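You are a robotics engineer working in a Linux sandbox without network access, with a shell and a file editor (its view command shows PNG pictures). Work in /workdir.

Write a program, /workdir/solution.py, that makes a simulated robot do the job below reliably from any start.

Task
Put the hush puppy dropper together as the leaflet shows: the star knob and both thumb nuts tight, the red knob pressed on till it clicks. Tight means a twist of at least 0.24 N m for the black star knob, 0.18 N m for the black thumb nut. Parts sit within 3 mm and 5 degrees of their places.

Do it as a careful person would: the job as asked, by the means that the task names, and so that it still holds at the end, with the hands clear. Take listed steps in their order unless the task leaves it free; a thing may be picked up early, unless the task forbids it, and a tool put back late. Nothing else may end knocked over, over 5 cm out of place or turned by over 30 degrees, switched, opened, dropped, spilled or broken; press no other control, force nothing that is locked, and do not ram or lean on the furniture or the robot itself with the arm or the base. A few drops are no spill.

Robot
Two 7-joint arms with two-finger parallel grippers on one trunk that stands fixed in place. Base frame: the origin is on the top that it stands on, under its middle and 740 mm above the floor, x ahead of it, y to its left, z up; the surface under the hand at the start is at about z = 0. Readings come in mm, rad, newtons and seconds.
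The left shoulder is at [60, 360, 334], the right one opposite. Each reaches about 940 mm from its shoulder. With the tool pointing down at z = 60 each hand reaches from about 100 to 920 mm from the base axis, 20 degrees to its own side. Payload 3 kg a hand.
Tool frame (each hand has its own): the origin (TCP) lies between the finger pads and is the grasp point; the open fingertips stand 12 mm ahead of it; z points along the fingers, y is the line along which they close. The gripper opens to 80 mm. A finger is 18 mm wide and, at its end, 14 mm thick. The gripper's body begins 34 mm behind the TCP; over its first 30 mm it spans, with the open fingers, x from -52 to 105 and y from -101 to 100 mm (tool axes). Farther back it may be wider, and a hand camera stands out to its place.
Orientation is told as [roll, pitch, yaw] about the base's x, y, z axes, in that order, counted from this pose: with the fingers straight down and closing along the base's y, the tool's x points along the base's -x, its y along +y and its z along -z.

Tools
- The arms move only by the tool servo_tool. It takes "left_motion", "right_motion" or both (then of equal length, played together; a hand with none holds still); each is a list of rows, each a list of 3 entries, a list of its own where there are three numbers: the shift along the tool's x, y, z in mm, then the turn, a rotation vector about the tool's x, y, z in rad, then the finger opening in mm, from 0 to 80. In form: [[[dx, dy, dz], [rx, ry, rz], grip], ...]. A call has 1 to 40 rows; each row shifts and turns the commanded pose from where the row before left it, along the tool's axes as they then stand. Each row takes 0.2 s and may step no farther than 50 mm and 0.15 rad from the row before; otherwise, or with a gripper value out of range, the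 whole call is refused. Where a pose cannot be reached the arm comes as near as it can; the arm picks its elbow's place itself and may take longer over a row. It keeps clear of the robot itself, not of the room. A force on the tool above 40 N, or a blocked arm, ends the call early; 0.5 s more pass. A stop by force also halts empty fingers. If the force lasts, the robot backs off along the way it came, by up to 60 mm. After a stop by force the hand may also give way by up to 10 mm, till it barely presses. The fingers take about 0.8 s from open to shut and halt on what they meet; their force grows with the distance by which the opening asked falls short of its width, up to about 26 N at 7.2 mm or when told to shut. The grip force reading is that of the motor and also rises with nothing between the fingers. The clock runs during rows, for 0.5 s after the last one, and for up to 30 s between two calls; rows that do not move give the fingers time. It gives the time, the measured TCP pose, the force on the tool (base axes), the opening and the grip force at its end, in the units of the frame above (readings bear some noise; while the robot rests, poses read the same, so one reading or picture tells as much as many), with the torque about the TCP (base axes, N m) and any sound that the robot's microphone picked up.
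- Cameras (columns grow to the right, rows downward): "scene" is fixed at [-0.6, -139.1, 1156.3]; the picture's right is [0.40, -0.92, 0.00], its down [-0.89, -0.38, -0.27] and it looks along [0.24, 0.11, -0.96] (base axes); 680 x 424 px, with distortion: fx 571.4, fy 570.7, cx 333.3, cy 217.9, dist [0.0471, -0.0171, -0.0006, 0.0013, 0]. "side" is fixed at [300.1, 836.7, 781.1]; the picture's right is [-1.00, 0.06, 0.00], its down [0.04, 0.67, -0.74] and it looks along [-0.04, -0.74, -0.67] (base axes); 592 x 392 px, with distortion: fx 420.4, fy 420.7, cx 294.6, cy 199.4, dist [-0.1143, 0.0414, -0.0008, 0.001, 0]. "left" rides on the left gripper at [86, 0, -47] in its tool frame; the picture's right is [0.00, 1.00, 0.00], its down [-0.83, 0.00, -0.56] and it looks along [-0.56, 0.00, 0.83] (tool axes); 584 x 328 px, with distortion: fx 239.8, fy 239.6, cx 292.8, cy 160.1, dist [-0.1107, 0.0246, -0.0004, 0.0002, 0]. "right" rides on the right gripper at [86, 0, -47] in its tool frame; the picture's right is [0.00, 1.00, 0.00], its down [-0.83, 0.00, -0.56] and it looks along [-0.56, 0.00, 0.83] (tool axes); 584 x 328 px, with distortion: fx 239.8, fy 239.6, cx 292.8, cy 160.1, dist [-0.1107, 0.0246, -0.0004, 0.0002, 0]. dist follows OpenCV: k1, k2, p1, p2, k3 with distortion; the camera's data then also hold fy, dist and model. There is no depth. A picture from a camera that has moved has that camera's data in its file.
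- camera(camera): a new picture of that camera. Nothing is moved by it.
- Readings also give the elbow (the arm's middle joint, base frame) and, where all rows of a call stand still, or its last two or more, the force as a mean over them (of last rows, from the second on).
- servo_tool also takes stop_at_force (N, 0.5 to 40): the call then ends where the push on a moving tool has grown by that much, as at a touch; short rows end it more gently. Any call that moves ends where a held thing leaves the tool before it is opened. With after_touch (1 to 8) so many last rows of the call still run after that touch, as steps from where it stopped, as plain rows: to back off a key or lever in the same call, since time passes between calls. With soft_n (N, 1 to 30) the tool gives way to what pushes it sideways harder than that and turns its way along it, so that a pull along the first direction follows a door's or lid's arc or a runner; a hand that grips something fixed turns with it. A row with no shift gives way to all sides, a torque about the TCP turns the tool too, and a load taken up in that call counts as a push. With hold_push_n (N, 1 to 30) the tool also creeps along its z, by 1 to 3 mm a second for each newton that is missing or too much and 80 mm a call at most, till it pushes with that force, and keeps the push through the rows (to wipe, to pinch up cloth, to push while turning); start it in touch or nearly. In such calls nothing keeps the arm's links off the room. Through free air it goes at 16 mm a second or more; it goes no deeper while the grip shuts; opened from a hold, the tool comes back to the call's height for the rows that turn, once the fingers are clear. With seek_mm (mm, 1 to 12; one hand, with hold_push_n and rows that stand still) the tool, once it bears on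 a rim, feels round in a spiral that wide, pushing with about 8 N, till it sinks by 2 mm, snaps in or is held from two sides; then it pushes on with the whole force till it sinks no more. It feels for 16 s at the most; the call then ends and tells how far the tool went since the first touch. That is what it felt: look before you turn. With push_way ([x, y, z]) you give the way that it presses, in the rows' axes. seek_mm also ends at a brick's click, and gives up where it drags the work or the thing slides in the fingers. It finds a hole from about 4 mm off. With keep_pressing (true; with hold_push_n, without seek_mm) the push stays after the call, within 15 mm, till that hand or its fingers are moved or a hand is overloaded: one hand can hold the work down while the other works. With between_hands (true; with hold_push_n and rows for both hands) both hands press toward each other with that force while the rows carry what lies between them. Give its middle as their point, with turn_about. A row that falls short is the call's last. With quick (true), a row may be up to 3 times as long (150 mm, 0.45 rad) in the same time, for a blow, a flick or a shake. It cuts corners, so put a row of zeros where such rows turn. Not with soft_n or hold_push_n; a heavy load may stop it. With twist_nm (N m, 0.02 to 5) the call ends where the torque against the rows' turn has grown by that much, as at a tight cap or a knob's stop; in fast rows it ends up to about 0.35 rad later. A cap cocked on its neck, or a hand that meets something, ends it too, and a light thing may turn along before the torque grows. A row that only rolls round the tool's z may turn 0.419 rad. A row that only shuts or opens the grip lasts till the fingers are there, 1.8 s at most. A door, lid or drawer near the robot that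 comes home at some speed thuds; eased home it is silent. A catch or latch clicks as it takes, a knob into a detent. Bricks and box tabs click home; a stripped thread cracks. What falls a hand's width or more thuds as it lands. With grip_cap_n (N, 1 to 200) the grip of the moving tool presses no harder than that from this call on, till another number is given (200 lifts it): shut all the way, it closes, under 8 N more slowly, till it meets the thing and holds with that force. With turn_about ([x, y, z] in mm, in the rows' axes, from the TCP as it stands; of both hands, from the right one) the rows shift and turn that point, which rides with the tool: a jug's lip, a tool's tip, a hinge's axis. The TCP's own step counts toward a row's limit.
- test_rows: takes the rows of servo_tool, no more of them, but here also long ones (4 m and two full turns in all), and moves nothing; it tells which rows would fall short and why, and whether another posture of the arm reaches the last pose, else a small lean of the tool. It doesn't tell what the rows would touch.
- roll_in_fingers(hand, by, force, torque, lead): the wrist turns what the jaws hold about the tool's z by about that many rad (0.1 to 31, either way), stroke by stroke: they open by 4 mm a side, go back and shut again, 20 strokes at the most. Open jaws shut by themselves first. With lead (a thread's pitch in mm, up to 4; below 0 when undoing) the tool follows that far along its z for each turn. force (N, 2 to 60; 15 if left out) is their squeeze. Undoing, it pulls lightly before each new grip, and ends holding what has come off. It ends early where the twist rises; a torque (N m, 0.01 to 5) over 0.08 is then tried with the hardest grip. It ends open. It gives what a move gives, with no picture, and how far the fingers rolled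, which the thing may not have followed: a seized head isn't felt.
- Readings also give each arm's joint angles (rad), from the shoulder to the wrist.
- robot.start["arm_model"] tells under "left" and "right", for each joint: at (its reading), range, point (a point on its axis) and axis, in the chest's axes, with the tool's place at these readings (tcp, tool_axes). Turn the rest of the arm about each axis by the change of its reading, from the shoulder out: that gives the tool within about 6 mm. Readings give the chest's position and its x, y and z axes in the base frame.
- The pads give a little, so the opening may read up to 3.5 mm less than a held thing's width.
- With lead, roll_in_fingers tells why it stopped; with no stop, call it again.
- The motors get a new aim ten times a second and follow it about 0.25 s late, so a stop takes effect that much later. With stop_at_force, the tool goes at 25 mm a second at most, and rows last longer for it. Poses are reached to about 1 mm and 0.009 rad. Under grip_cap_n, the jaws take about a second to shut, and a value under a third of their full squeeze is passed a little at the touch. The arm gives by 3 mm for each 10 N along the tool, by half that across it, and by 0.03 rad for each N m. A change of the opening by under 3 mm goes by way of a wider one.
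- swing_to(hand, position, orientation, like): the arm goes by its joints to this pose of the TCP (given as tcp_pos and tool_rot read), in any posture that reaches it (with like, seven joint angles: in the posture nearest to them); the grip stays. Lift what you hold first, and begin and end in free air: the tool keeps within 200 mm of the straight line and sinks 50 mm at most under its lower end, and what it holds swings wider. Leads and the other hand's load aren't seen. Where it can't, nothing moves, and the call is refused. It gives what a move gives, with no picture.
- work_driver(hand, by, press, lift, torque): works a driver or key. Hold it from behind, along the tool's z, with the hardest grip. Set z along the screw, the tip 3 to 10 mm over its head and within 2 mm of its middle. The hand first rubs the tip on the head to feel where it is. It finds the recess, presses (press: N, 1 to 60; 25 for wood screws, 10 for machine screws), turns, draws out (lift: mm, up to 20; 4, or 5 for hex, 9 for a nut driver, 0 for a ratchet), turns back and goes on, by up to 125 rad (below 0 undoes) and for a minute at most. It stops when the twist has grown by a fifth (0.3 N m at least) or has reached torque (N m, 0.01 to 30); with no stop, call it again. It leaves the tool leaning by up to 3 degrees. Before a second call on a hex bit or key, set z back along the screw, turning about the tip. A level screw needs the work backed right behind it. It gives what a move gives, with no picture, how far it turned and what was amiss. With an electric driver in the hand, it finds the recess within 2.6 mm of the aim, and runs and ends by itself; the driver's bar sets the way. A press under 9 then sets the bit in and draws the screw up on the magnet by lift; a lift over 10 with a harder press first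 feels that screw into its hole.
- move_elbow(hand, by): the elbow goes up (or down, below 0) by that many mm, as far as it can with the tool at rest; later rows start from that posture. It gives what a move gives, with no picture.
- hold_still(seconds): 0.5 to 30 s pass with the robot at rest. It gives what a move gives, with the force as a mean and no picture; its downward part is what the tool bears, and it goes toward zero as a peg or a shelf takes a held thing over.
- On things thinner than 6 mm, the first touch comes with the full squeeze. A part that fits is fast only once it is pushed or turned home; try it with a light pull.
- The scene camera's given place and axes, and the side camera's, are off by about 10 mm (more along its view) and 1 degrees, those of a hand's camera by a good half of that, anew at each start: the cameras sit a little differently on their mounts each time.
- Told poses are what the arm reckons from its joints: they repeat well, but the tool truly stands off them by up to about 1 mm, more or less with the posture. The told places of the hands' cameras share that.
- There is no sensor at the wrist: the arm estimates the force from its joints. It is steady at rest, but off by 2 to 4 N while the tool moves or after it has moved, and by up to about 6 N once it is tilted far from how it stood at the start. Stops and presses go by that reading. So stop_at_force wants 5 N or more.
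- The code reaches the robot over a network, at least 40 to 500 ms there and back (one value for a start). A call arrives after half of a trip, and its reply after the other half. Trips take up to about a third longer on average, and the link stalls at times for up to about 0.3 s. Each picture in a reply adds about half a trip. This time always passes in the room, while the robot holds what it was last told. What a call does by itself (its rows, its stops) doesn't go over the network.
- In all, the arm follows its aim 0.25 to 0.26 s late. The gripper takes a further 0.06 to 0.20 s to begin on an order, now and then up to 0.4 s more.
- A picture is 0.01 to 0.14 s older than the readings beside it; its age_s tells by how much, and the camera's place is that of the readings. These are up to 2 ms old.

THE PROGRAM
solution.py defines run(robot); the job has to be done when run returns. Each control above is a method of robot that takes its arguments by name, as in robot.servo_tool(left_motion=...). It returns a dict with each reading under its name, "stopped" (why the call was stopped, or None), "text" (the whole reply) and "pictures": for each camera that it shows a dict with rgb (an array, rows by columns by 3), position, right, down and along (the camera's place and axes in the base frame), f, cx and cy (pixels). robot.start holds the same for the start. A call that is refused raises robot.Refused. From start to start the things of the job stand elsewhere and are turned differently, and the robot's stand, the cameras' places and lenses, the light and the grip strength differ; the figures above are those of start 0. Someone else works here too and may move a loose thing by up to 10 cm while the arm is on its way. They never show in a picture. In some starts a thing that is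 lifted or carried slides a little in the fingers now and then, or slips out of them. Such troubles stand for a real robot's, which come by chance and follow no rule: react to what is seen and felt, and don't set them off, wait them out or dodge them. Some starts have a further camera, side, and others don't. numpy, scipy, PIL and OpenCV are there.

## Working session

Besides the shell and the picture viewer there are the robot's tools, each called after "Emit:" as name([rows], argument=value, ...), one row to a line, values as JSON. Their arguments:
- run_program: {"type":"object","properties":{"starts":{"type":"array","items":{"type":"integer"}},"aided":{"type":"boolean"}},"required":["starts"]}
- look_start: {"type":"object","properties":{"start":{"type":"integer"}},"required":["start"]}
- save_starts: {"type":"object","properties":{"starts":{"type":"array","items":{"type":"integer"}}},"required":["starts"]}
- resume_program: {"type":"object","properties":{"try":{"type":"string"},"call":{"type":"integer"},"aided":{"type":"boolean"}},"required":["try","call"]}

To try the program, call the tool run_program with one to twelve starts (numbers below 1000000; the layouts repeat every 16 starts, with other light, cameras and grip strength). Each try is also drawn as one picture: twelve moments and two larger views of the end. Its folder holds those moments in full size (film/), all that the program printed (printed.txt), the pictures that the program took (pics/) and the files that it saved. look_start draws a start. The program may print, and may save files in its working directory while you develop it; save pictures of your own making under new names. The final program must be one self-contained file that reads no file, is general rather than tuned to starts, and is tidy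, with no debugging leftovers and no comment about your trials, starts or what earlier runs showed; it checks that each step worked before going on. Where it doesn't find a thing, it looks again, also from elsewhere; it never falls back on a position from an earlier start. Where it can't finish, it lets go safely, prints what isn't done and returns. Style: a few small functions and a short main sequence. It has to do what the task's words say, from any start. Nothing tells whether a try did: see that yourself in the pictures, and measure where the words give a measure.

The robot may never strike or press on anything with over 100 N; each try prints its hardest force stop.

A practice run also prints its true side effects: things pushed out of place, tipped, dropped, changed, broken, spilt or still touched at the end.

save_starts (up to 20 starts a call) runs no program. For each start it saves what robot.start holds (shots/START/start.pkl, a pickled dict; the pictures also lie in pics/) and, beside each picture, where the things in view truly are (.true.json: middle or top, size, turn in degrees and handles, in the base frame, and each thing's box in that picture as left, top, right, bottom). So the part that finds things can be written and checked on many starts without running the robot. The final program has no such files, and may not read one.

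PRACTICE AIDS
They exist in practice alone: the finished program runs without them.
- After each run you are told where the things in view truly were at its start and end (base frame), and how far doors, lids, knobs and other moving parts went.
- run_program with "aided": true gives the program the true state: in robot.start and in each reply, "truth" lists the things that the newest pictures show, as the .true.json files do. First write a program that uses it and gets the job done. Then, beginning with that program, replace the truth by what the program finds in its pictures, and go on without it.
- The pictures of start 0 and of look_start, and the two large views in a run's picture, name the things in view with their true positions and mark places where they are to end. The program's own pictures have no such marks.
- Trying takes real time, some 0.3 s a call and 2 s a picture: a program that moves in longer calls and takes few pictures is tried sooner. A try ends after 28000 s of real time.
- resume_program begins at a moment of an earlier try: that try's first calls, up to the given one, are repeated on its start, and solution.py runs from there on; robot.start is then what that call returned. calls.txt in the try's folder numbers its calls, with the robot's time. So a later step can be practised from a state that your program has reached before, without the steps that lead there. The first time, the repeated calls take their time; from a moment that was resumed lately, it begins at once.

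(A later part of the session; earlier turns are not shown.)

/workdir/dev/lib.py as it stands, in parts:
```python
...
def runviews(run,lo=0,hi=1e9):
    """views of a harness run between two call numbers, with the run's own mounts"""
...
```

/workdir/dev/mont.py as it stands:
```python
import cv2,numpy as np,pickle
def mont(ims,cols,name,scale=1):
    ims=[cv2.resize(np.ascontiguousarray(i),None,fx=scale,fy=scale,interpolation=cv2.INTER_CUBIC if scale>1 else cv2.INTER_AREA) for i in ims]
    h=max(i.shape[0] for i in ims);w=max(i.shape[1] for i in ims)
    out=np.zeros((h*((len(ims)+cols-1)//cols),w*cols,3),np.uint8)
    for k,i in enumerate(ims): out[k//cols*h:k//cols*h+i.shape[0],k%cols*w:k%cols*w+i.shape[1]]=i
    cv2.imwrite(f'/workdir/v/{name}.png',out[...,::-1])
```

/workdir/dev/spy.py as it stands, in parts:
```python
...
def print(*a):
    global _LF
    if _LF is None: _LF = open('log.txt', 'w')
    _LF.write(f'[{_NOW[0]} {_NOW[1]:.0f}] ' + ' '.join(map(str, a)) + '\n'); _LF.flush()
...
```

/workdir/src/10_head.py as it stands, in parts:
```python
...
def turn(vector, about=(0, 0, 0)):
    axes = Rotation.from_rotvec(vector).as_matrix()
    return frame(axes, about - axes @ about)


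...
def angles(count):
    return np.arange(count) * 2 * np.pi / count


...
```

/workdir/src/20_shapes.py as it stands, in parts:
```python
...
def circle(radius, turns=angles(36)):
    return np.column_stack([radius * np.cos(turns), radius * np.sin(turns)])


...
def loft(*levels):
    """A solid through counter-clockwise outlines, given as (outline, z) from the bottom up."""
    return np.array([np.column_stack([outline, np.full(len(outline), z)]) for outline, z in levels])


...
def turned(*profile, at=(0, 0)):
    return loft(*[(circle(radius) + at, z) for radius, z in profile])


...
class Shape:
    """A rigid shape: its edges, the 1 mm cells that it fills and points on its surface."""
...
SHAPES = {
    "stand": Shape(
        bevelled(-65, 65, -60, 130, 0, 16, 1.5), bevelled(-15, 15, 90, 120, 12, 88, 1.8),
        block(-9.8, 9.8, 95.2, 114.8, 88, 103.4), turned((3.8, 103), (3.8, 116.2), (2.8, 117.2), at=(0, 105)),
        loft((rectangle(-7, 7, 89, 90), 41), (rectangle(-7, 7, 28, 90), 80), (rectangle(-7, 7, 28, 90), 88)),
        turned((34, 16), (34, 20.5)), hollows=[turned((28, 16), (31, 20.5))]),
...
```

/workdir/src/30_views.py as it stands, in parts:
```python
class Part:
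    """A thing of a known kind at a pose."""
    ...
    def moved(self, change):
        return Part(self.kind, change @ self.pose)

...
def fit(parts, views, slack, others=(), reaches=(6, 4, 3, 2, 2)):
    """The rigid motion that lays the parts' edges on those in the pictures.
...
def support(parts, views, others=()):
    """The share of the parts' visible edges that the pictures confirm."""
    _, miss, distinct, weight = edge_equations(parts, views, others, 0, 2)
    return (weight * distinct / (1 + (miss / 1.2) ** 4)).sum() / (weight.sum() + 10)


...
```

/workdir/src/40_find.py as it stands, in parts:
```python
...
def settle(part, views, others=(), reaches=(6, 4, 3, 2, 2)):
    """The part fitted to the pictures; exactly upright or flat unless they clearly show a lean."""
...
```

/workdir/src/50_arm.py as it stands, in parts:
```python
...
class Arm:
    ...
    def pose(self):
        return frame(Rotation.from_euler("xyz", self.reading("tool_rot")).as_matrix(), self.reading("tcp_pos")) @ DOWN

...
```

View /workdir/v/a.png

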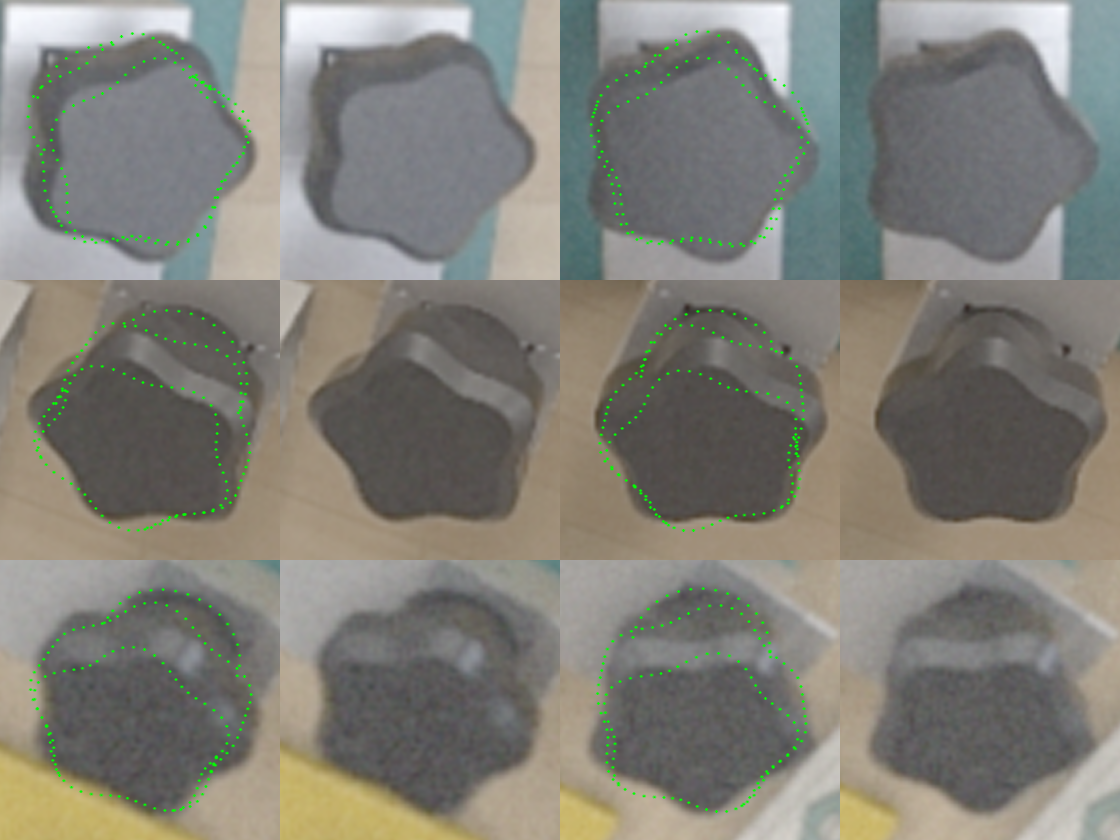

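```bash
cd /workdir && export OMP_NUM_THREADS=1 OPENBLAS_NUM_THREADS=1; cat > /tmp/t.py <<'E'
exec(open('/workdir/dev/lib.py').read())
D=[]
for run,c in (('020_start8',280),('020_start4',388),('020_start13',554),('020_start8',238),('020_start2',378),('020_start4',322)):
    V=runviews(run,c-14,c)[-3:]; p=next(p for p in V[-1].truth if p.kind=='star knob'); D.append((V,p.pose@turn(np.radians(18)*Z)))
def make(r,a,rt,at,z0,z1,hub,zh):
    o=lambda r,a:circle(r+a*np.cos(5*angles(60)),angles(60))
    return Shape(turned((hub,0),(hub,z0)),loft((o(r,a),z0),(o(r,a),z1),(o(rt,at),28)),hollows=[turned((4.3,0),(4.3,15))])
def score(x,show=False):
    SHAPES['star knob']=make(*x); S=[]
    for i,(V,P) in enumerate(D):
        best=max(((lambda p:p.moved(fit([p],V,(5,5,.1,1e-4,1e-4,.5),reaches=(4,3,2))))(Part('star knob',P@turn(d*Z))) for d in ((0,.63) if show else (0,))),key=lambda p:support([p],V)); S.append(support([best],V))
        if show: D[i]=(V,best.pose); print('%.2f'%S[-1],(settle(best,V).pose-P)[:3,3],end='; ')
    return np.mean(S)
x=np.array([17.3,1.8,15.7,1.7,16,26,13,0.]); score(x,True); best=score(x)
for step in (.5,.25):
  for rep in range(2):
    for i in range(7):
        for d in (step,-step):
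            y=x.copy(); y[i]+=d*(2 if i in(4,5) else 1); s=score(y)
            if s>best: x,best=y,s; break
print(x,best); score(x,True)
E
python3 /tmp/t.py; grep -h 'gripped' runs/020*/log.txt | awk '$4>32 && $4<35.5 {print $4,$5}' | tr '\n' ';'
```

```text
0.67 [ 0.   -0.62  1.49]; 0.61 [-0.91  0.18 -0.52]; 0.64 [ 0.08  0.34 -0.56]; 0.61 [-0.5   0.21  0.15]; 0.67 [-1.17  0.26 -0.43]; 0.59 [-0.48  0.45  1.12]; [17.8   2.05 14.95  1.45 15.5  24.5  13.5   0.  ] 0.7124274440263164
0.77 [-0.21 -0.05  0.96]; 0.74 [ 0.69  0.41 -0.21]; 0.70 [ 0.42 -0.65 -0.07]; 0.67 [ 0.21 -0.06  0.4 ]; 0.74 [ 0.49 -0.69 -0.01]; 0.65 [-0.27  0.07  1.1 ]; 34.8 35.9;34.9 24.5;34.4 33.1;34.2 25.8;34.2 19.7;34.4 23.1;34.8 40.9;35.0 20.8;34.6 20.9;35.0 21.4;34.1 44.7;
```

```bash
cd /workdir; dev/L 020_start13 1 2 130 | grep -v -e adjust -e cruise -e 'load loose' | head -14; dev/L 020_start2 7 8 130 | grep -v -e adjust -e cruise | head -7; dev/L 020_start9 10 12 130 | grep -v -e adjust| head; dev/L 020_start2 10 11 130 | grep -v -e adjust -e found | head -16; grep -h END runs/020*/log.txt; grep -c 'follow stand' runs/020*/log.txt | tr '\n' ' '
```

```text
[163 249] ===== 1 arm
[163 249] make room red knob [433.08 61.58 19.92]
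[163 249] choose red knob left total 16.0 direct fitter right 0.0 tilt 15 world 15 [0. 0. 22.]
[185 296] seen red knob 0.69 [-0.43 -0.04 0.5] at [432.6 61.5 0.1] lean 0.0 | err [0.6 0.5 -0.3] tilt 0
[190 303] gripped 31.1 33.6 [0.7 1.1 1.3]
[193 306] put down 3.160937203193746 [415. -120. 8.] 0.0
[205 327] choose arm right total 2.4 direct fitter right 0.1 tilt 0 world 0 [0. 34. 14.]
[216 377] MOVED hopper arm [362. 319. 30.] -> [375. 352. 30.] tilt 0 hand 80
[218 378] MOVED hopper arm [375. 352. 30.] -> [392. 394. 30.] tilt 0 hand 165
[227 385] seen arm 0.01 [-0.28 1.4 4.83] at [410.5 311.8 12.4] lean 0.0 | err [-30.3 -73.7 4.4] tilt 0
[227 385] found arm 0.34 at [437.5 393.4 7.5] lean 0.0 | err [-4. 0.2 -0.5] tilt 0
[337 575] found bridge 0.82 at [310.4 -85.2 15.5] lean 0.0 | err [0.4 -0.2 -0.5] tilt 0
[337 575] found arm 0.69 at [441.7 394.1 7.4] lean 0.0 | err [0.2 0.3 -0.6] tilt 0
[337 575] found hopper 0.59 at [337.6 503.4 9.2] lean 0.0 | err [0.6 0.4 0.7] tilt 0
[648 993] ===== 7 spring
[648 993] choose spring right total 1.6 direct fitter right 1.3 tilt 0 world 0 [0. 0. 32.]
[665 1022] seen spring 0.70 [0.28 0.55 -0.23] at [399.1 -129.6 7.9] lean 0.0 | err [0.1 0.4 0.1] tilt 0
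[667 1024] MOVED valve spring [399. -130. 24.] -> [432. -81. 24.] tilt 0 hand 78
[668 1027] MOVED valve spring [432. -81. 24.] -> [451. -53. 24.] tilt 0 hand 96
[670 1030] gripped 0.0 16.9 [-1. -0.1 1.]
[670 1030] Setback with the spring: the fingers missed the spring
[1261 1829] ===== 10 thumb nut
[1261 1829] choose thumb nut right total 8.8 direct fitter right 0.1 tilt 15 world 15 [0. 2. 16.]
[1263 1836] cruise right 3 0.2 [[351.0, 138.0, 303.0], [345.0, 207.0, 283.0], [273.0, 366.0, 232.0]]
[1271 1853] seen thumb nut 0.59 [-1.38 0.26 -0.75] at [185.1 303. -1.2] lean 0.0 | err [-1.9 -0. -1.2] tilt 0
[1271 1853] choose thumb nut right total 9.3 direct fitter right 0.1 tilt 15 world 15 [0. 2. 16.]
[1273 1859] cruise right 0 0.6 [[273.0, 366.0, 233.0], [272.0, 366.0, 233.0], [271.0, 366.0, 232.0]]
[1281 1874] seen thumb nut 0.59 [-0.63 0.11 -0.46] at [184.4 303.1 -1.6] lean 0.0 | err [-2.6 0.1 -1.6] tilt 0
[1282 1874] Setback with the thumb nut: the thumb nut is out of reach
[1282 1874] choose thumb nut right total 9.4 direct fitter right 0.1 tilt 15 world 15 [0. 2. 18.]
[1284 1880] cruise right 2 0.3 [[273.0, 366.0, 232.0], [200.0, 126.0, 253.0], [200.0, 126.0, 253.0]]
[1004 1528] ===== 10 thumb nut
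[1004 1528] choose thumb nut left total 1.7 direct fitter right 0.2 tilt 15 world 15 [0. 2. 16.]
[1010 1544] MOVED batter hopper [320. 198. 169.] -> [306. 209. 173.] tilt 17 hand 135
[1010 1544] MOVED valve plunger [319. 198. 168.] -> [306. 210. 171.] tilt 15 hand 137
[1010 1544] MOVED valve spring [320. 197. 184.] -> [302. 212. 183.] tilt 15 hand 129
[1010 1544] MOVED teal bridge [321. 199. 202.] -> [298. 217. 205.] tilt 17 hand 117
[1010 1544] Setback with the thumb nut: the right arm finds no way
[1010 1544] choose thumb nut left total 1.9 direct fitter right 0.2 tilt 15 world 15 [0. 2. 16.]
[1012 1550] cruise right 1 0.5 [[156.0, 130.0, 390.0], [368.0, -129.0, 390.0], [340.0, -385.0, 390.0]]
[1015 1561] STOP servo_tool stopped in row 6 (right hand): the arm was blocked; the commanded pose is now the measured one
[1015 1561] NOTE the right forearm leant on something, up to 34 N 
[1015 1561] Setback with the thumb nut: the right hand was stopped (stopped in row 6 (right hand): the arm was blocked; the comman
[1015 1561] choose thumb nut left total 2.2 direct fitter right 0.2 tilt 15 world 15 [0. 2. 16.]
[1019 1567] cruise left 1 0.1 [[292.0, 660.0, 390.0], [553.0, 268.0, 194.0], [253.0, -204.0, 187.0]]
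[1034 1592] seen thumb nut 0.79 [-1.28 0.11 0.94] at [232.5 -214.6 -0.6] lean 0.0 | err [-1.5 -0.6 -0.6] tilt 0
[1039 1600] gripped 26.8 23.2 [0.1 1. -0.3]
[592 803] END wall 1150 cpu 77 MB 294
[466 682] END wall 978 cpu 74 MB 299
[1139 1760] END wall 2484 cpu 193 MB 320
[626 1111] END wall 1438 cpu 71 MB 286
[1229 1900] END wall 2846 cpu 171 MB 295
[1211 1903] END wall 2842 cpu 232 MB 336
[547 754] END wall 1026 cpu 88 MB 301
[1118 1635] END wall 2464 cpu 176 MB 299
[937 1458] END wall 1747 cpu 181 MB 311
[1299 1904] END wall 3322 cpu 211 MB 297
runs/020_start1/log.txt:0 runs/020_start11/log.txt:0 runs/020_start13/log.txt:0 runs/020_start14/log.txt:0 runs/020_start15/log.txt:0 runs/020_start2/log.txt:2 runs/020_start4/log.txt:0 runs/020_start5/log.txt:0 runs/020_start8/log.txt:1 runs/020_start9/log.txt:0 
```

```bash
cd /workdir && ls && wc -l src/* && cat build.sh && cat src/10_head.py src/20_shapes.py
```

```text
build.sh
dev
pics
runs
shots
solution.py
src
start0
tab.py
v
   90 src/10_head.py
  149 src/20_shapes.py
  246 src/30_views.py
  135 src/40_find.py
  257 src/50_arm.py
  299 src/60_plan.py
  409 src/70_work.py
 1585 total
#!/bin/bash
# ./build.sh -> final (dev lines stripped); ./build.sh dev [extra files] -> with harness
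cd /workdir
if [ "$1" = dev ]; then shift; cat src/*.py "$@" dev/truth.py dev/spy.py > solution.py; else cat src/*.py | grep -v '# dev$' > solution.py; fi
python3 -c "import ast;ast.parse(open('solution.py').read())"; wc -l solution.py
"""Assembles the hush puppy dropper in the order of its leaflet.

The hand cameras are calibrated on a survey of the table. Parts are found by fitting
their shapes to the pictures, and are measured again before each grasp, in the hand
and once seated. Lengths are in mm, angles in rad, poses are 4 x 4 matrices.
"""
from collections import namedtuple
from functools import cache, cached_property
from itertools import combinations, product

import cv2
import numpy as np
from scipy import ndimage
from scipy.optimize import least_squares
from scipy.spatial import cKDTree
from scipy.spatial.distance import cdist
from scipy.spatial.transform import Rotation
from scipy.special import expit

X, Y, Z = np.eye(3)
DOWN = np.diag([-1.0, 1.0, -1.0, 1.0])
norm = np.linalg.norm


class Setback(Exception):
    """An action did not have the intended result."""


class Refusal(Setback):
    """The robot did not take an order."""


# ---------------------------------------------------------------- geometry

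def frame(axes, origin):
    axes, origin = np.asarray(axes, float), np.asarray(origin, float)
    pose = np.zeros(np.broadcast_shapes(axes.shape[:-2], origin.shape[:-1]) + (4, 4))
    pose[..., :3, :3], pose[..., :3, 3], pose[..., 3, 3] = axes, origin, 1
    return pose


def shift(offset):
    return frame(np.eye(3), offset)


def turn(vector, about=(0, 0, 0)):
    axes = Rotation.from_rotvec(vector).as_matrix()
    return frame(axes, about - axes @ about)


def turn_vector(pose):
    return Rotation.from_matrix(pose[..., :3, :3]).as_rotvec()


def inverse(pose):
    return np.linalg.inv(pose)


def apply(pose, points):
    return np.asarray(points) @ pose[:3, :3].T + pose[:3, 3]


def unit(vectors):
    return vectors / np.maximum(norm(vectors, axis=-1, keepdims=True), 1e-9)


def angles(count):
    return np.arange(count) * 2 * np.pi / count


def lean(pose):
    """The angle between a pose's z axis and the vertical."""
    return np.arccos(np.clip(pose[..., 2, 2], -1, 1))


def between(start, end, fractions):
    """Poses on the straight way from start to end."""
    fractions = np.asarray(fractions)[..., None]
    poses = start @ turn(fractions * turn_vector(inverse(start) @ end))
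    poses[..., :3, 3] += fractions * (end[:3, 3] - start[:3, 3])
    return poses


def steps(start, end, length, angle):
    """The way from start to end, cut into steps of at most this length and angle."""
    change = inverse(start) @ end
    count = int(max(norm(change[:3, 3]) / length, norm(turn_vector(change)) / angle)) + 1
    return between(start, end, np.arange(1, count + 1) / count)


# ---------------------------------------------------------------- shapes

def circle(radius, turns=angles(36)):
    return np.column_stack([radius * np.cos(turns), radius * np.sin(turns)])


def rectangle(x0, x1, y0, y1):
    return np.array([(x0, y0), (x1, y0), (x1, y1), (x0, y1)], float)


def loft(*levels):
    """A solid through counter-clockwise outlines, given as (outline, z) from the bottom up."""
    return np.array([np.column_stack([outline, np.full(len(outline), z)]) for outline, z in levels])


def prism(outline, z0, z1):
    return loft((outline, z0), (outline, z1))


def block(x0, x1, y0, y1, z0, z1):
    return prism(rectangle(x0, x1, y0, y1), z0, z1)


def bevelled(x0, x1, y0, y1, z0, z1, bevel):
    inner = rectangle(x0 + bevel, x1 - bevel, y0 + bevel, y1 - bevel).repeat(2, axis=0)
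    out = -np.roll(circle(bevel, angles(4)).repeat(2, axis=0), -1, axis=0)
    return loft((inner + out / 100, z0), (inner + out, z0 + bevel), (inner + out, z1 - bevel), (inner + out / 100, z1))


def turned(*profile, at=(0, 0)):
    return loft(*[(circle(radius) + at, z) for radius, z in profile])


def edge_pieces(solid, outward):
    """Short pieces of a solid's edges: middle, extent and the normals of both faces."""
    around, upward = np.roll(solid, -1, 1) - solid, np.diff(solid, axis=0)
    sides = outward * unit(np.cross(around[:-1] + around[1:], upward))
    cap = np.broadcast_to(Z, sides[:1].shape)
    faces = np.concatenate([-cap, sides, cap])
    edges = np.concatenate([np.stack([solid, around, faces[:-1], faces[1:]], 2),
                            np.stack([solid[:-1], upward, np.roll(sides, 1, 1), sides], 2)])
    for start, extent, first, second in edges.reshape(-1, 4, 3):
        count = int(norm(extent) / 2.5) + 1
        for index in range(count):
            yield start + extent * (index + 0.5) / count, extent / count, first, second


class Shape:
    """A rigid shape: its edges, the 1 mm cells that it fills and points on its surface."""

    def __init__(self, *solids, hollows=()):
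        corners = np.concatenate([solid.reshape(-1, 3) for solid in solids])
        self.low = np.floor(corners.min(0)) - 1
        self.cells = np.zeros(np.ceil(corners.max(0) - self.low).astype(int) + 1, bool)
        for solid, filled in [(s, True) for s in solids] + [(h, False) for h in hollows]:
            self._fill(solid, filled)
        self.edges = self._exposed([piece for solid in solids for piece in edge_pieces(solid, 1)]
                                   + [piece for hollow in hollows for piece in edge_pieces(hollow, -1)])
        self.centre = np.argwhere(self.cells).mean(0) + self.low + 0.5
        self.radius = norm(corners - self.centre, axis=1).max()
        skin = np.argwhere(self.cells & ~ndimage.binary_erosion(self.cells))
        skin = np.random.default_rng(0).permutation(skin)
        self.skin = skin[np.sort(np.unique(skin // 4, axis=0, return_index=True)[1])] + self.low + 0.5

    def _fill(self, solid, filled):
        solid = solid - self.low
        for lower, upper in zip(solid, solid[1:]):
            for level in range(round(lower[0, 2]), round(upper[0, 2])):
                share = np.clip((level + 0.5 - lower[0, 2]) / (upper[0, 2] - lower[0, 2]), 0, 1)
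                outline = 5 * (lower + share * (upper - lower))[:, 1::-1]
                fine = np.zeros(5 * np.array(self.cells.shape[:2]), np.uint8)
                cv2.fillPoly(fine, [outline.astype(np.int32)], 1)
                self.cells[fine[2::5, 2::5] > 0, level] = filled

    def _exposed(self, pieces):
        """The edge pieces that are not buried, each with a point in the air beside it."""
        middle, extent, first, second = np.array(pieces).transpose(1, 0, 2)
        first[self.contains(middle + 1.2 * unit(first + second))] *= -1
        beside = middle + 1.2 * unit(first + second)
        return np.array([middle, extent, first, second, beside])[:, ~self.contains(beside)]

    def contains(self, points):
        index = np.moveaxis((points - self.low).astype(np.int32), -1, 0)
        return self.cells.ravel()[np.ravel_multi_index(index, self.cells.shape, mode="clip")]

    def hides(self, points, eye):
        """Which points cannot be seen from the eye; both are given in the shape's frame."""
        ways = unit(eye - points)
        nearest = ((self.centre - points) * ways).sum(1)
        near = norm(points + np.maximum(nearest, 0)[:, None] * ways - self.centre, axis=1) < self.radius
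        along = np.maximum(nearest[near] - self.radius, 0)[:, None] + np.arange(0, 2 * self.radius, 2.0)
        near[near] = self.contains(points[near, None] + along[..., None] * ways[near, None]).any(1)
        return near


def arm_outline():
    half = np.vstack([circle(26, np.linspace(-1.48, -0.39, 7)), [(49.6, -9.8), (49.6, 9.8)],
                      circle(26, np.linspace(0.39, 0.82, 3)), [(17.7, 123.6)]])
    return np.vstack([half, half[::-1] * (-1, 1)])


def star_outline(mean_radius):
    return circle(mean_radius + 1.6 * np.cos(5 * angles(60)), angles(60))


def ball_profile(radius, height):
    return [(radius * np.cos(a), height + radius * np.sin(a)) for a in np.linspace(-0.86, 1.25, 11)]


SHAPES = {
    "stand": Shape(
        bevelled(-65, 65, -60, 130, 0, 16, 1.5), bevelled(-15, 15, 90, 120, 12, 88, 1.8),
        block(-9.8, 9.8, 95.2, 114.8, 88, 103.4), turned((3.8, 103), (3.8, 116.2), (2.8, 117.2), at=(0, 105)),
        loft((rectangle(-7, 7, 89, 90), 41), (rectangle(-7, 7, 28, 90), 80), (rectangle(-7, 7, 28, 90), 88)),
        turned((34, 16), (34, 20.5)), hollows=[turned((28, 16), (31, 20.5))]),
    "cup": Shape(turned((26.5, 0), (28.5, 26)), hollows=[turned((23.7, 3), (25.4, 26))]),
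    "arm": Shape(
        prism(arm_outline(), 0, 16), *[turned((2.7, 16), (2.7, 38), (1.2, 44), at=(x, 0)) for x in (-38.8, 38.8)],
        hollows=[turned((16.6, 0), (16.6, 15), (17.6, 16)), block(-10.6, 10.6, 94.4, 115.6, 0, 16)]),
    "star knob": Shape(
        turned((13, 0), (13, 15)),
        loft((star_outline(16.4), 15), (star_outline(16.4), 26), (star_outline(15), 28)),
        hollows=[turned((4.3, 0), (4.3, 15))]),
    "nozzle": Shape(
        turned((12.7, 0), (15.9, 10), (15.9, 34), (23, 34), (23, 42), (15, 42), (15, 53), (13.4, 56)),
        hollows=[turned((9, 0), (10.2, 56))]),
    "ring": Shape(turned((23.5, 0), (23.5, 5)), hollows=[turned((15.5, 0), (15.5, 5))]),
    "hopper": Shape(
        turned((24, 0), (24, 6), (19.5, 6), (19.5, 14), (52, 50), (52, 80)),
        block(51, 82, -13, 13, 68, 80), block(-82, -51, -13, 13, 68, 80), block(-38, 38, -7, 7, 0, 6),
        *[turned((3, 80), (3, 103), at=(x, 0)) for x in (-70, 70)],
        *[turned((8, 0), (8, 6), at=(x, 0)) for x in (-38.8, 38.8)],
        hollows=[turned((15.6, 0), (15.6, 15), (49, 51), (49, 80))]),
    "plunger": Shape(turned((6, 0), (9, 6), (9, 18), (14, 19), (14, 26), (7, 34), (6, 34), (6, 55), (10.5, 55),
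                            (10.5, 59), (6, 59), (6, 116), (3.5, 116), (3.5, 125), (2, 128))),
    "spring": Shape(turned((9.7, 0), (9.7, 32.5)), hollows=[turned((7.2, 0), (7.2, 32.5))]),
    "bridge": Shape(block(-82, 82, -12, 12, 0, 10),
                    hollows=[turned((r, 0), (r, 10), at=(x, 0)) for x, r in ((-70, 3.6), (0, 6.7), (70, 3.6))]),
    "thumb nut": Shape(turned((8.7, 0), (8.7, 4), (13.6, 4), (13.8, 9), (13.3, 14)), hollows=[turned((3.3, 0), (3.3, 14))]),
    "red knob": Shape(turned((10.4, 0), *ball_profile(16, 22.4)), hollows=[turned((3.7, 0), (3.7, 13))]),
    "pegs": Shape(
        turned((19, 0), (19, 7)), turned((7, 0), (7, 20), at=(0, 80)), turned((6, 0), (6, 12), at=(90, 0)),
        turned((14, 0), (14, 18), at=(85, 80)), *[block(-68, -32, y - 4, y + 4, 0, 8) for y in (-43, 33)]),
    "pads": Shape(block(-7.9, 8.7, 39.7, 49.3, -5, 9.9), block(-7.9, 8.7, -49.3, -39.7, -5, 9.9)),
    "finger": Shape(loft((rectangle(-13, 13, 10, 29), -40), (rectangle(-13, 13, 10, 29), -24),
                         (rectangle(-10.5, 10.5, -2, 19), -9), (rectangle(-10, 10, -2, 16), 13))),
}
REVERSIBLE = ("ring", "spring", "bridge")
```

```bash
cd /workdir && cat src/50_arm.py
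```

```text
# ---------------------------------------------------------------- the arms

HAND_SPHERES = np.array([(0, 0, -170, 85), (0, 0, -120, 85), (0, 70, -65, 62), (0, -70, -65, 62), (80, 0, -60, 68)])
SPHERE_RADII = np.append(np.repeat([105, 98, 95], 6), HAND_SPHERES[:, 3])


class Arm:
    """One arm with its gripper and camera. load is the part that it has in a hold, posed in the tool's frame."""

    def __init__(self, robot, side, readings):
        self.robot, self.side, self.readings = robot, side, readings
        self.mount, self.opening, self.load, self.hold = MOUNT, 80.0, None, None
        model = readings["arm_model"][side]
        chest = frame(np.transpose(readings["chest axes"]), readings["chest position"])
        self.zero, self.limits = np.array(model["at"]), np.transpose(model["range"])
        self.points, self.axes = apply(chest, model["point"]), unit(model["axis"] @ chest[:3, :3].T)
        self.zero_pose = chest @ frame(np.transpose(model["tool_axes"]), model["tcp"])

    def chain(self, joints):
        """For rows of joint angles: the tool poses, and each joint's point and axis."""
        pose, points, axes = np.tile(np.eye(4), (len(joints), 1, 1)), [], []
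        for angle, point, axis in zip((joints - self.zero).T, self.points, self.axes):
            points.append(pose[:, :3, :3] @ point + pose[:, :3, 3])
            axes.append(pose[:, :3, :3] @ axis)
            pose = pose @ turn(angle[:, None] * axis, point)
        return pose @ self.zero_pose, np.stack(points, 1), np.stack(axes, 1)

    def postures(self, goals):
        """Elbow-up joint angles for tool poses, and their strain: infinite where out of reach."""
        wrist = goals[:, :3, 3] - 200 * goals[:, :3, 2] - self.points[0]
        bearing = np.arctan2(wrist[:, 1], wrist[:, 0])
        yaw = np.arctan2(-goals[:, 1, 0] - goals[:, 0, 1], goals[:, 1, 1] - goals[:, 0, 0])
        joints, middle = np.tile([0, 0, 0, 2.3, 0, 0.85, 0], (len(goals), 1)), self.limits[:, 6].mean()
        joints[:, 0] = self.axes[0, 2] * bearing
        joints[:, 6] = (self.axes[0, 2] * (bearing - yaw) - middle + np.pi) % (2 * np.pi) + middle - np.pi
        for _ in range(40):
            pose, points, axes = self.chain(joints)
            error = np.hstack([(goals - pose)[:, :3, 3], 250 * turn_vector(goals @ inverse(pose))])
            effect = np.concatenate([np.cross(axes, pose[:, None, :3, 3] - points), 250 * axes], 2)
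            step = effect @ np.linalg.solve(effect.transpose(0, 2, 1) @ effect + 400 * np.eye(6), error[..., None])
            step = step[..., 0] / np.maximum(abs(step).max(1) / 0.25, 1)
            joints = np.clip(joints + step, self.limits[0] + 0.1, self.limits[1] - 0.1)
        spare = np.minimum(joints - self.limits[0], self.limits[1] - joints)
        strain = np.exp(-spare / 0.15).sum(1) + np.exp(-(joints[:, 3] - 0.6) / 0.2) + 0.3 * joints[:, 2] ** 2
        return joints, np.where(norm(error, axis=1) < 1, strain, np.inf)

    def spheres(self, joints):
        """The middles of the spheres that stand for the upper arm, forearm, wrist and hand."""
        poses, points, _ = self.chain(joints)
        links = np.linspace(points[:, [1, 3, 4]], points[:, [3, 4, 6]], 6, axis=2).reshape(len(joints), -1, 3)
        return np.hstack([links, HAND_SPHERES[:, :3] @ poses[:, :3, :3].transpose(0, 2, 1) + poses[:, None, :3, 3]])

    def elbow_edge(self, joints):
        """The least y that the elbow takes up."""
        _, points, axes = self.chain(joints)
        return points[:, 3, 1] - 60 * abs(axes[:, 3, 1]) - 65

    def reading(self, name):
        return np.array(self.readings[f"{self.side}_{name}"], float)

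    @property
    def pose(self):
        return frame(Rotation.from_euler("xyz", self.reading("tool_rot")).as_matrix(), self.reading("tcp_pos")) @ DOWN

    @property
    def width(self):
        return float(self.reading("gripper_width"))

    def call(self, tool, **arguments):
        try:
            reply = getattr(self.robot, tool)(**arguments)
        except self.robot.Refused as refusal:
            raise Refusal(f"{tool} was refused ({refusal})") from refusal
        self.readings.update(reply)
        if self.load and self.width < self.hold.width / 2:
            self.load = None
            raise Setback(f"the {self.hold.kind} slipped out of the fingers")
        return reply

    def rows(self, poses):
        changes = inverse([self.pose, *poses[:-1]]) @ poses
        return [[change[:3, 3].tolist(), turn_vector(change).tolist(), self.opening] for change in changes]

    def servo(self, poses, **options):
        return self.call("servo_tool", **{f"{self.side}_motion": self.rows(poses)}, **options)

    def can_follow(self, *goals):
        return "every row is in reach" in self.call("test_rows", **{f"{self.side}_motion": self.rows(goals)})["text"]

    def follow(self, goals, step, **options):
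        """Moves straight from goal to goal and tells what stopped it. A load that only slides does not."""
        poses = np.concatenate([steps(start, end, step, 0.12) for start, end in zip((self.pose, *goals), goals)])
        for first in range(0, len(poses), 40):
            stop = self.servo(poses[first:first + 40], **options)["stopped"]
            if stop and "left the tool" in stop:
                return self.follow(poses[norm(poses - self.pose, axis=(1, 2)).argmin():], step, **options)
            if stop:
                return stop
        return None

    def glide(self, *goals, step=35):
        """Moves through free air."""
        if stop := self.follow(goals, step):
            raise Setback(f"the {self.side} hand was stopped ({stop})")

    def feel(self, goal, force=6):
        """Moves straight and slowly; tells whether a touch ended the move."""
        return bool(self.follow([goal], 2.5, stop_at_force=force))

    def push(self, force, rows=5, **options):
        """Presses straight down with this force."""
        return self.servo([self.pose] * rows, hold_push_n=force, push_way=(-self.pose[2, :3]).tolist(), **options)

    def swing(self, goal):
        orientation = Rotation.from_matrix((goal @ DOWN)[:3, :3]).as_euler("xyz")
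        reply = self.call("swing_to", hand=self.side, position=goal[:3, 3].tolist(),
                          orientation=orientation.tolist(), like=self.postures(goal[None])[0][0].tolist())
        if reply["stopped"]:
            raise Setback(f"the {self.side} arm was stopped ({reply['stopped']})")

    def grip(self, opening):
        self.opening = float(opening)
        self.servo([self.pose] * 2, grip_cap_n=200)

    def has_hold(self):
        return max(self.hold.width - 6, self.hold.width / 2) < self.width < self.hold.width + 4

    def roll(self, angle, pitch, about, speed=0.4, **options):
        """Turns the hand about an axis along its fingers, following a thread; tells what stopped it."""
        count = int(abs(angle) / speed) + 1
        rows = [[[0, 0, pitch * angle / count / 2 / np.pi], [0, 0, angle / count], self.opening]] * count
        return self.call("servo_tool", **{f"{self.side}_motion": rows}, turn_about=[*about[:2], 0], **options)["stopped"]

    def look(self):
        self.call("hold_still", seconds=0.5)
        picture = self.call("camera", camera=self.side)["pictures"][self.side]
        return View(picture, self.pose, self.width, self.mount, self.load)


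# ---------------------------------------------------------------- free space

def hand_boxes(width, opening):
    """The hand's half on tool +y as boxes: lower and upper corners, and the gap wanted round each."""
    inner, outer = width / 2, opening / 2
    boxes = np.array([(-9.5, inner, -9, 9.5, outer + 15, 10.5, 3), (-11, inner, -17, 11, outer + 22, -9, 4),
                      (-12, inner + 6, -34, 12, outer + 27, -17, 4), (-32, 0, -110, 32, 103, -34, 8),
                      (-52, 0, -95, 105, 22, -34, 8), (-55, 0, -210, 55, 55, -110, 20)])
    return boxes[:, :3], boxes[:, 3:6], boxes[:, 6]


def hand_gaps(boxes, tool, points):
    """The distances of points from the hand, in units of the wanted gap."""
    low, high, wanted = boxes
    local = (points - tool[:3, 3]) @ tool[:3, :3]
    local[:, 1] = abs(local[:, 1])
    near = (local[:, 2] < 22) & (local[:, 1] < 130) & (abs(local[:, 0] - 20) < 120)
    gaps, local = np.full(len(points), 9.0), local[near, None]
    gaps[near] = (norm(local - np.clip(local, low, high), axis=2) / wanted).min(1)
    return gaps


def gap_cost(gaps):
    return 2 * np.exp(-2 * np.maximum(gaps, 0)) + BLOCKED * (gaps < 0.15)


def column(x, y, radii, heights):
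    levels = np.arange(10, heights[-1], 15)
    return turned(*zip(np.interp(levels, heights, radii), levels), at=(x, y)).reshape(-1, 3)


BLOCKED = 100
CEILING, RIGHT_WALL = 390, -550
HAND_UNDERSIDE = np.array([*product((0,), (-50, 0, 50), (12,)), *product((-40, 40), (-100, -50, 0, 50, 100), (-34, -110)),
                           *product((105,), (0,), (-34, -95)), *product((-60, 60), (-60, 60), (-170, -250, -330))])
TRUNK = np.vstack([column(0, 0, (50, 48, 0), (0, 130, 165)), column(-60, 0, (26, 26), (0, 800)),
                   *[column(60, y, (78, 60, 65, 105, 105, 60), (0, 140, 220, 290, 370, 410)) for y in (360, -360)]])


class Room:
    """What is known of the table: loose and seated parts, the boards, and space not seen to be free."""

    def __init__(self):
        self.loose, self.seated, self.fixtures = [], [], []
        self.floor, self.bare = np.zeros(TABLE.shape[:2]), np.zeros(TABLE.shape[:2], bool)
        self.unseen, self.risk = np.zeros((0, 3)), np.zeros(0)

    def things(self, without=None):
        return [part for part in self.loose + self.seated + self.fixtures if part is not without]

    def chart(self, views):
        """Maps the boards and the bare table, and clears the space through which they were seen."""
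        outlines = [part.skin for part in self.loose + self.seated]
        patches, _ = ndimage.label(top_view(views, "ground", 4, outlines) > 0.6)
        self.bare = ndimage.binary_fill_holes(patches == np.bincount(patches[patches > 0]).argmax())
        yellow = ndimage.binary_opening(self.bare * top_view(views, "yellow", 8, outlines) > 0.5, iterations=2)
        patches, count = ndimage.label(ndimage.binary_dilation(yellow, iterations=5))
        self.floor[:] = 0
        for label in range(1, count + 1):
            cv2.fillConvexPoly(self.floor, cv2.convexHull(np.argwhere((yellow * patches).T == label)), 8)
        cells = TABLE[::3, ::3][~self.bare[::3, ::3], None] + np.arange(20, 280, 15)[:, None] * Z
        free = np.zeros(cells.shape[:2], bool)
        for view in views:
            ground = cv2.morphologyEx(view.colours["ground"] * view.clear, cv2.MORPH_OPEN, np.ones((7, 7)))
            landing = view.eye + (cells - view.eye) * view.eye[2] / np.maximum(view.eye - cells, 1)[..., 2:]
            free |= (self.lookup(self.bare, landing) > 0) & (sample(ground, view.project(cells)) > 128)
        self.unseen, marks = cells[free.cumsum(1) == 0], landmarks(views)
        marks = marks[self.lookup(self.bare, marks) == 0]
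        beneath = (marks[:, None] - np.arange(10, 280, 15)[:, None] * Z).reshape(-1, 3)
        self.risk = 0.004 + 0.3 * np.exp(-self.unseen[:, 2] / 30) + 3 * (cKDTree(beneath).query(self.unseen)[0] < 18)

    @staticmethod
    def lookup(chart, points):
        return sample(chart.astype(np.float32), (points - TABLE[0, 0])[..., 1::-1] / CELL)

    def skins(self, without=None):
        return np.vstack([np.zeros((0, 3)), *[part.skin for part in self.things(without)]])

    def obstacles(self, without=None):
        return np.vstack([TRUNK, self.skins(without)])

    def crowding(self, tools, width, opening, without=None):
        """A cost for each tool pose that grows as the hand nears anything."""
        boxes = low, high, wanted = hand_boxes(width, opening)
        corners = np.array([np.where(pick, low, high) * (1, side, 1) for *pick, side in product(*[(0, 1)] * 3, (1, -1))])
        middle, spread = tools[:, :3, 3].mean(0), norm(np.ptp(tools[:, :3, 3], axis=0)) + 260
        solid, near = self.obstacles(without), norm(self.unseen - middle, axis=1) < spread
        solid, unseen, risk, costs = solid[norm(solid - middle, axis=1) < spread], self.unseen[near], self.risk[near], []
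        for tool in tools:
            placed = apply(tool, corners)
            gap = ((placed[..., 2] - self.lookup(self.floor, placed)) / wanted).min()
            costs.append(gap_cost(2 * gap) + gap_cost((TABLE[-1, 0, 0] - placed[..., 0].max()) / 20))
            if costs[-1] < BLOCKED:
                costs[-1] += gap_cost(hand_gaps(boxes, tool, solid).min(initial=9))
                costs[-1] += risk[hand_gaps(boxes, tool, unseen) < 1].sum()
        return np.array(costs)

    def headroom(self, tools, load):
        """How far each tool pose has to rise for the hand and its load to be well above everything."""
        cloud = np.vstack([self.skins(), self.unseen[(self.risk > 1) | (self.unseen[:, 2] < 90)]])
        tops = np.full(TABLE.shape[:2], 35.0 if load else 140.0 if self.bare.any() else 250.0)
        cells = np.ravel_multi_index(((cloud - TABLE[0, 0])[:, :2].T / CELL).astype(int), tops.shape, mode="clip")
        np.maximum.at(tops.ravel(), cells, cloud[:, 2])
        body = np.vstack([HAND_UNDERSIDE, load.skin[:100]]) if load else HAND_UNDERSIDE
        placed = body @ tools[:, :3, :3].transpose(0, 2, 1) + tools[:, None, :3, 3]
        return (self.lookup(ndimage.maximum_filter(tops, 17), placed) + 35 - placed[..., 2]).max(1)

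    def distance_to_tall(self, spots, without):
        cloud = np.vstack([self.obstacles(without), self.unseen])
        return cKDTree(cloud[cloud[:, 2] > 45, :2]).query(spots[:, :2])[0]

    def free_spots(self, radius, without):
        """Places on the table or a board with this much level, empty room round them."""
        empty = self.bare & (ndimage.morphological_gradient(self.floor, 3) == 0)
        spots = (TABLE + self.floor[..., None] * Z)[ndimage.distance_transform_edt(empty) * CELL > min(radius, 50)]
        return spots[cKDTree(self.obstacles(without)[:, :2]).query(spots[:, :2])[0] > radius]
```

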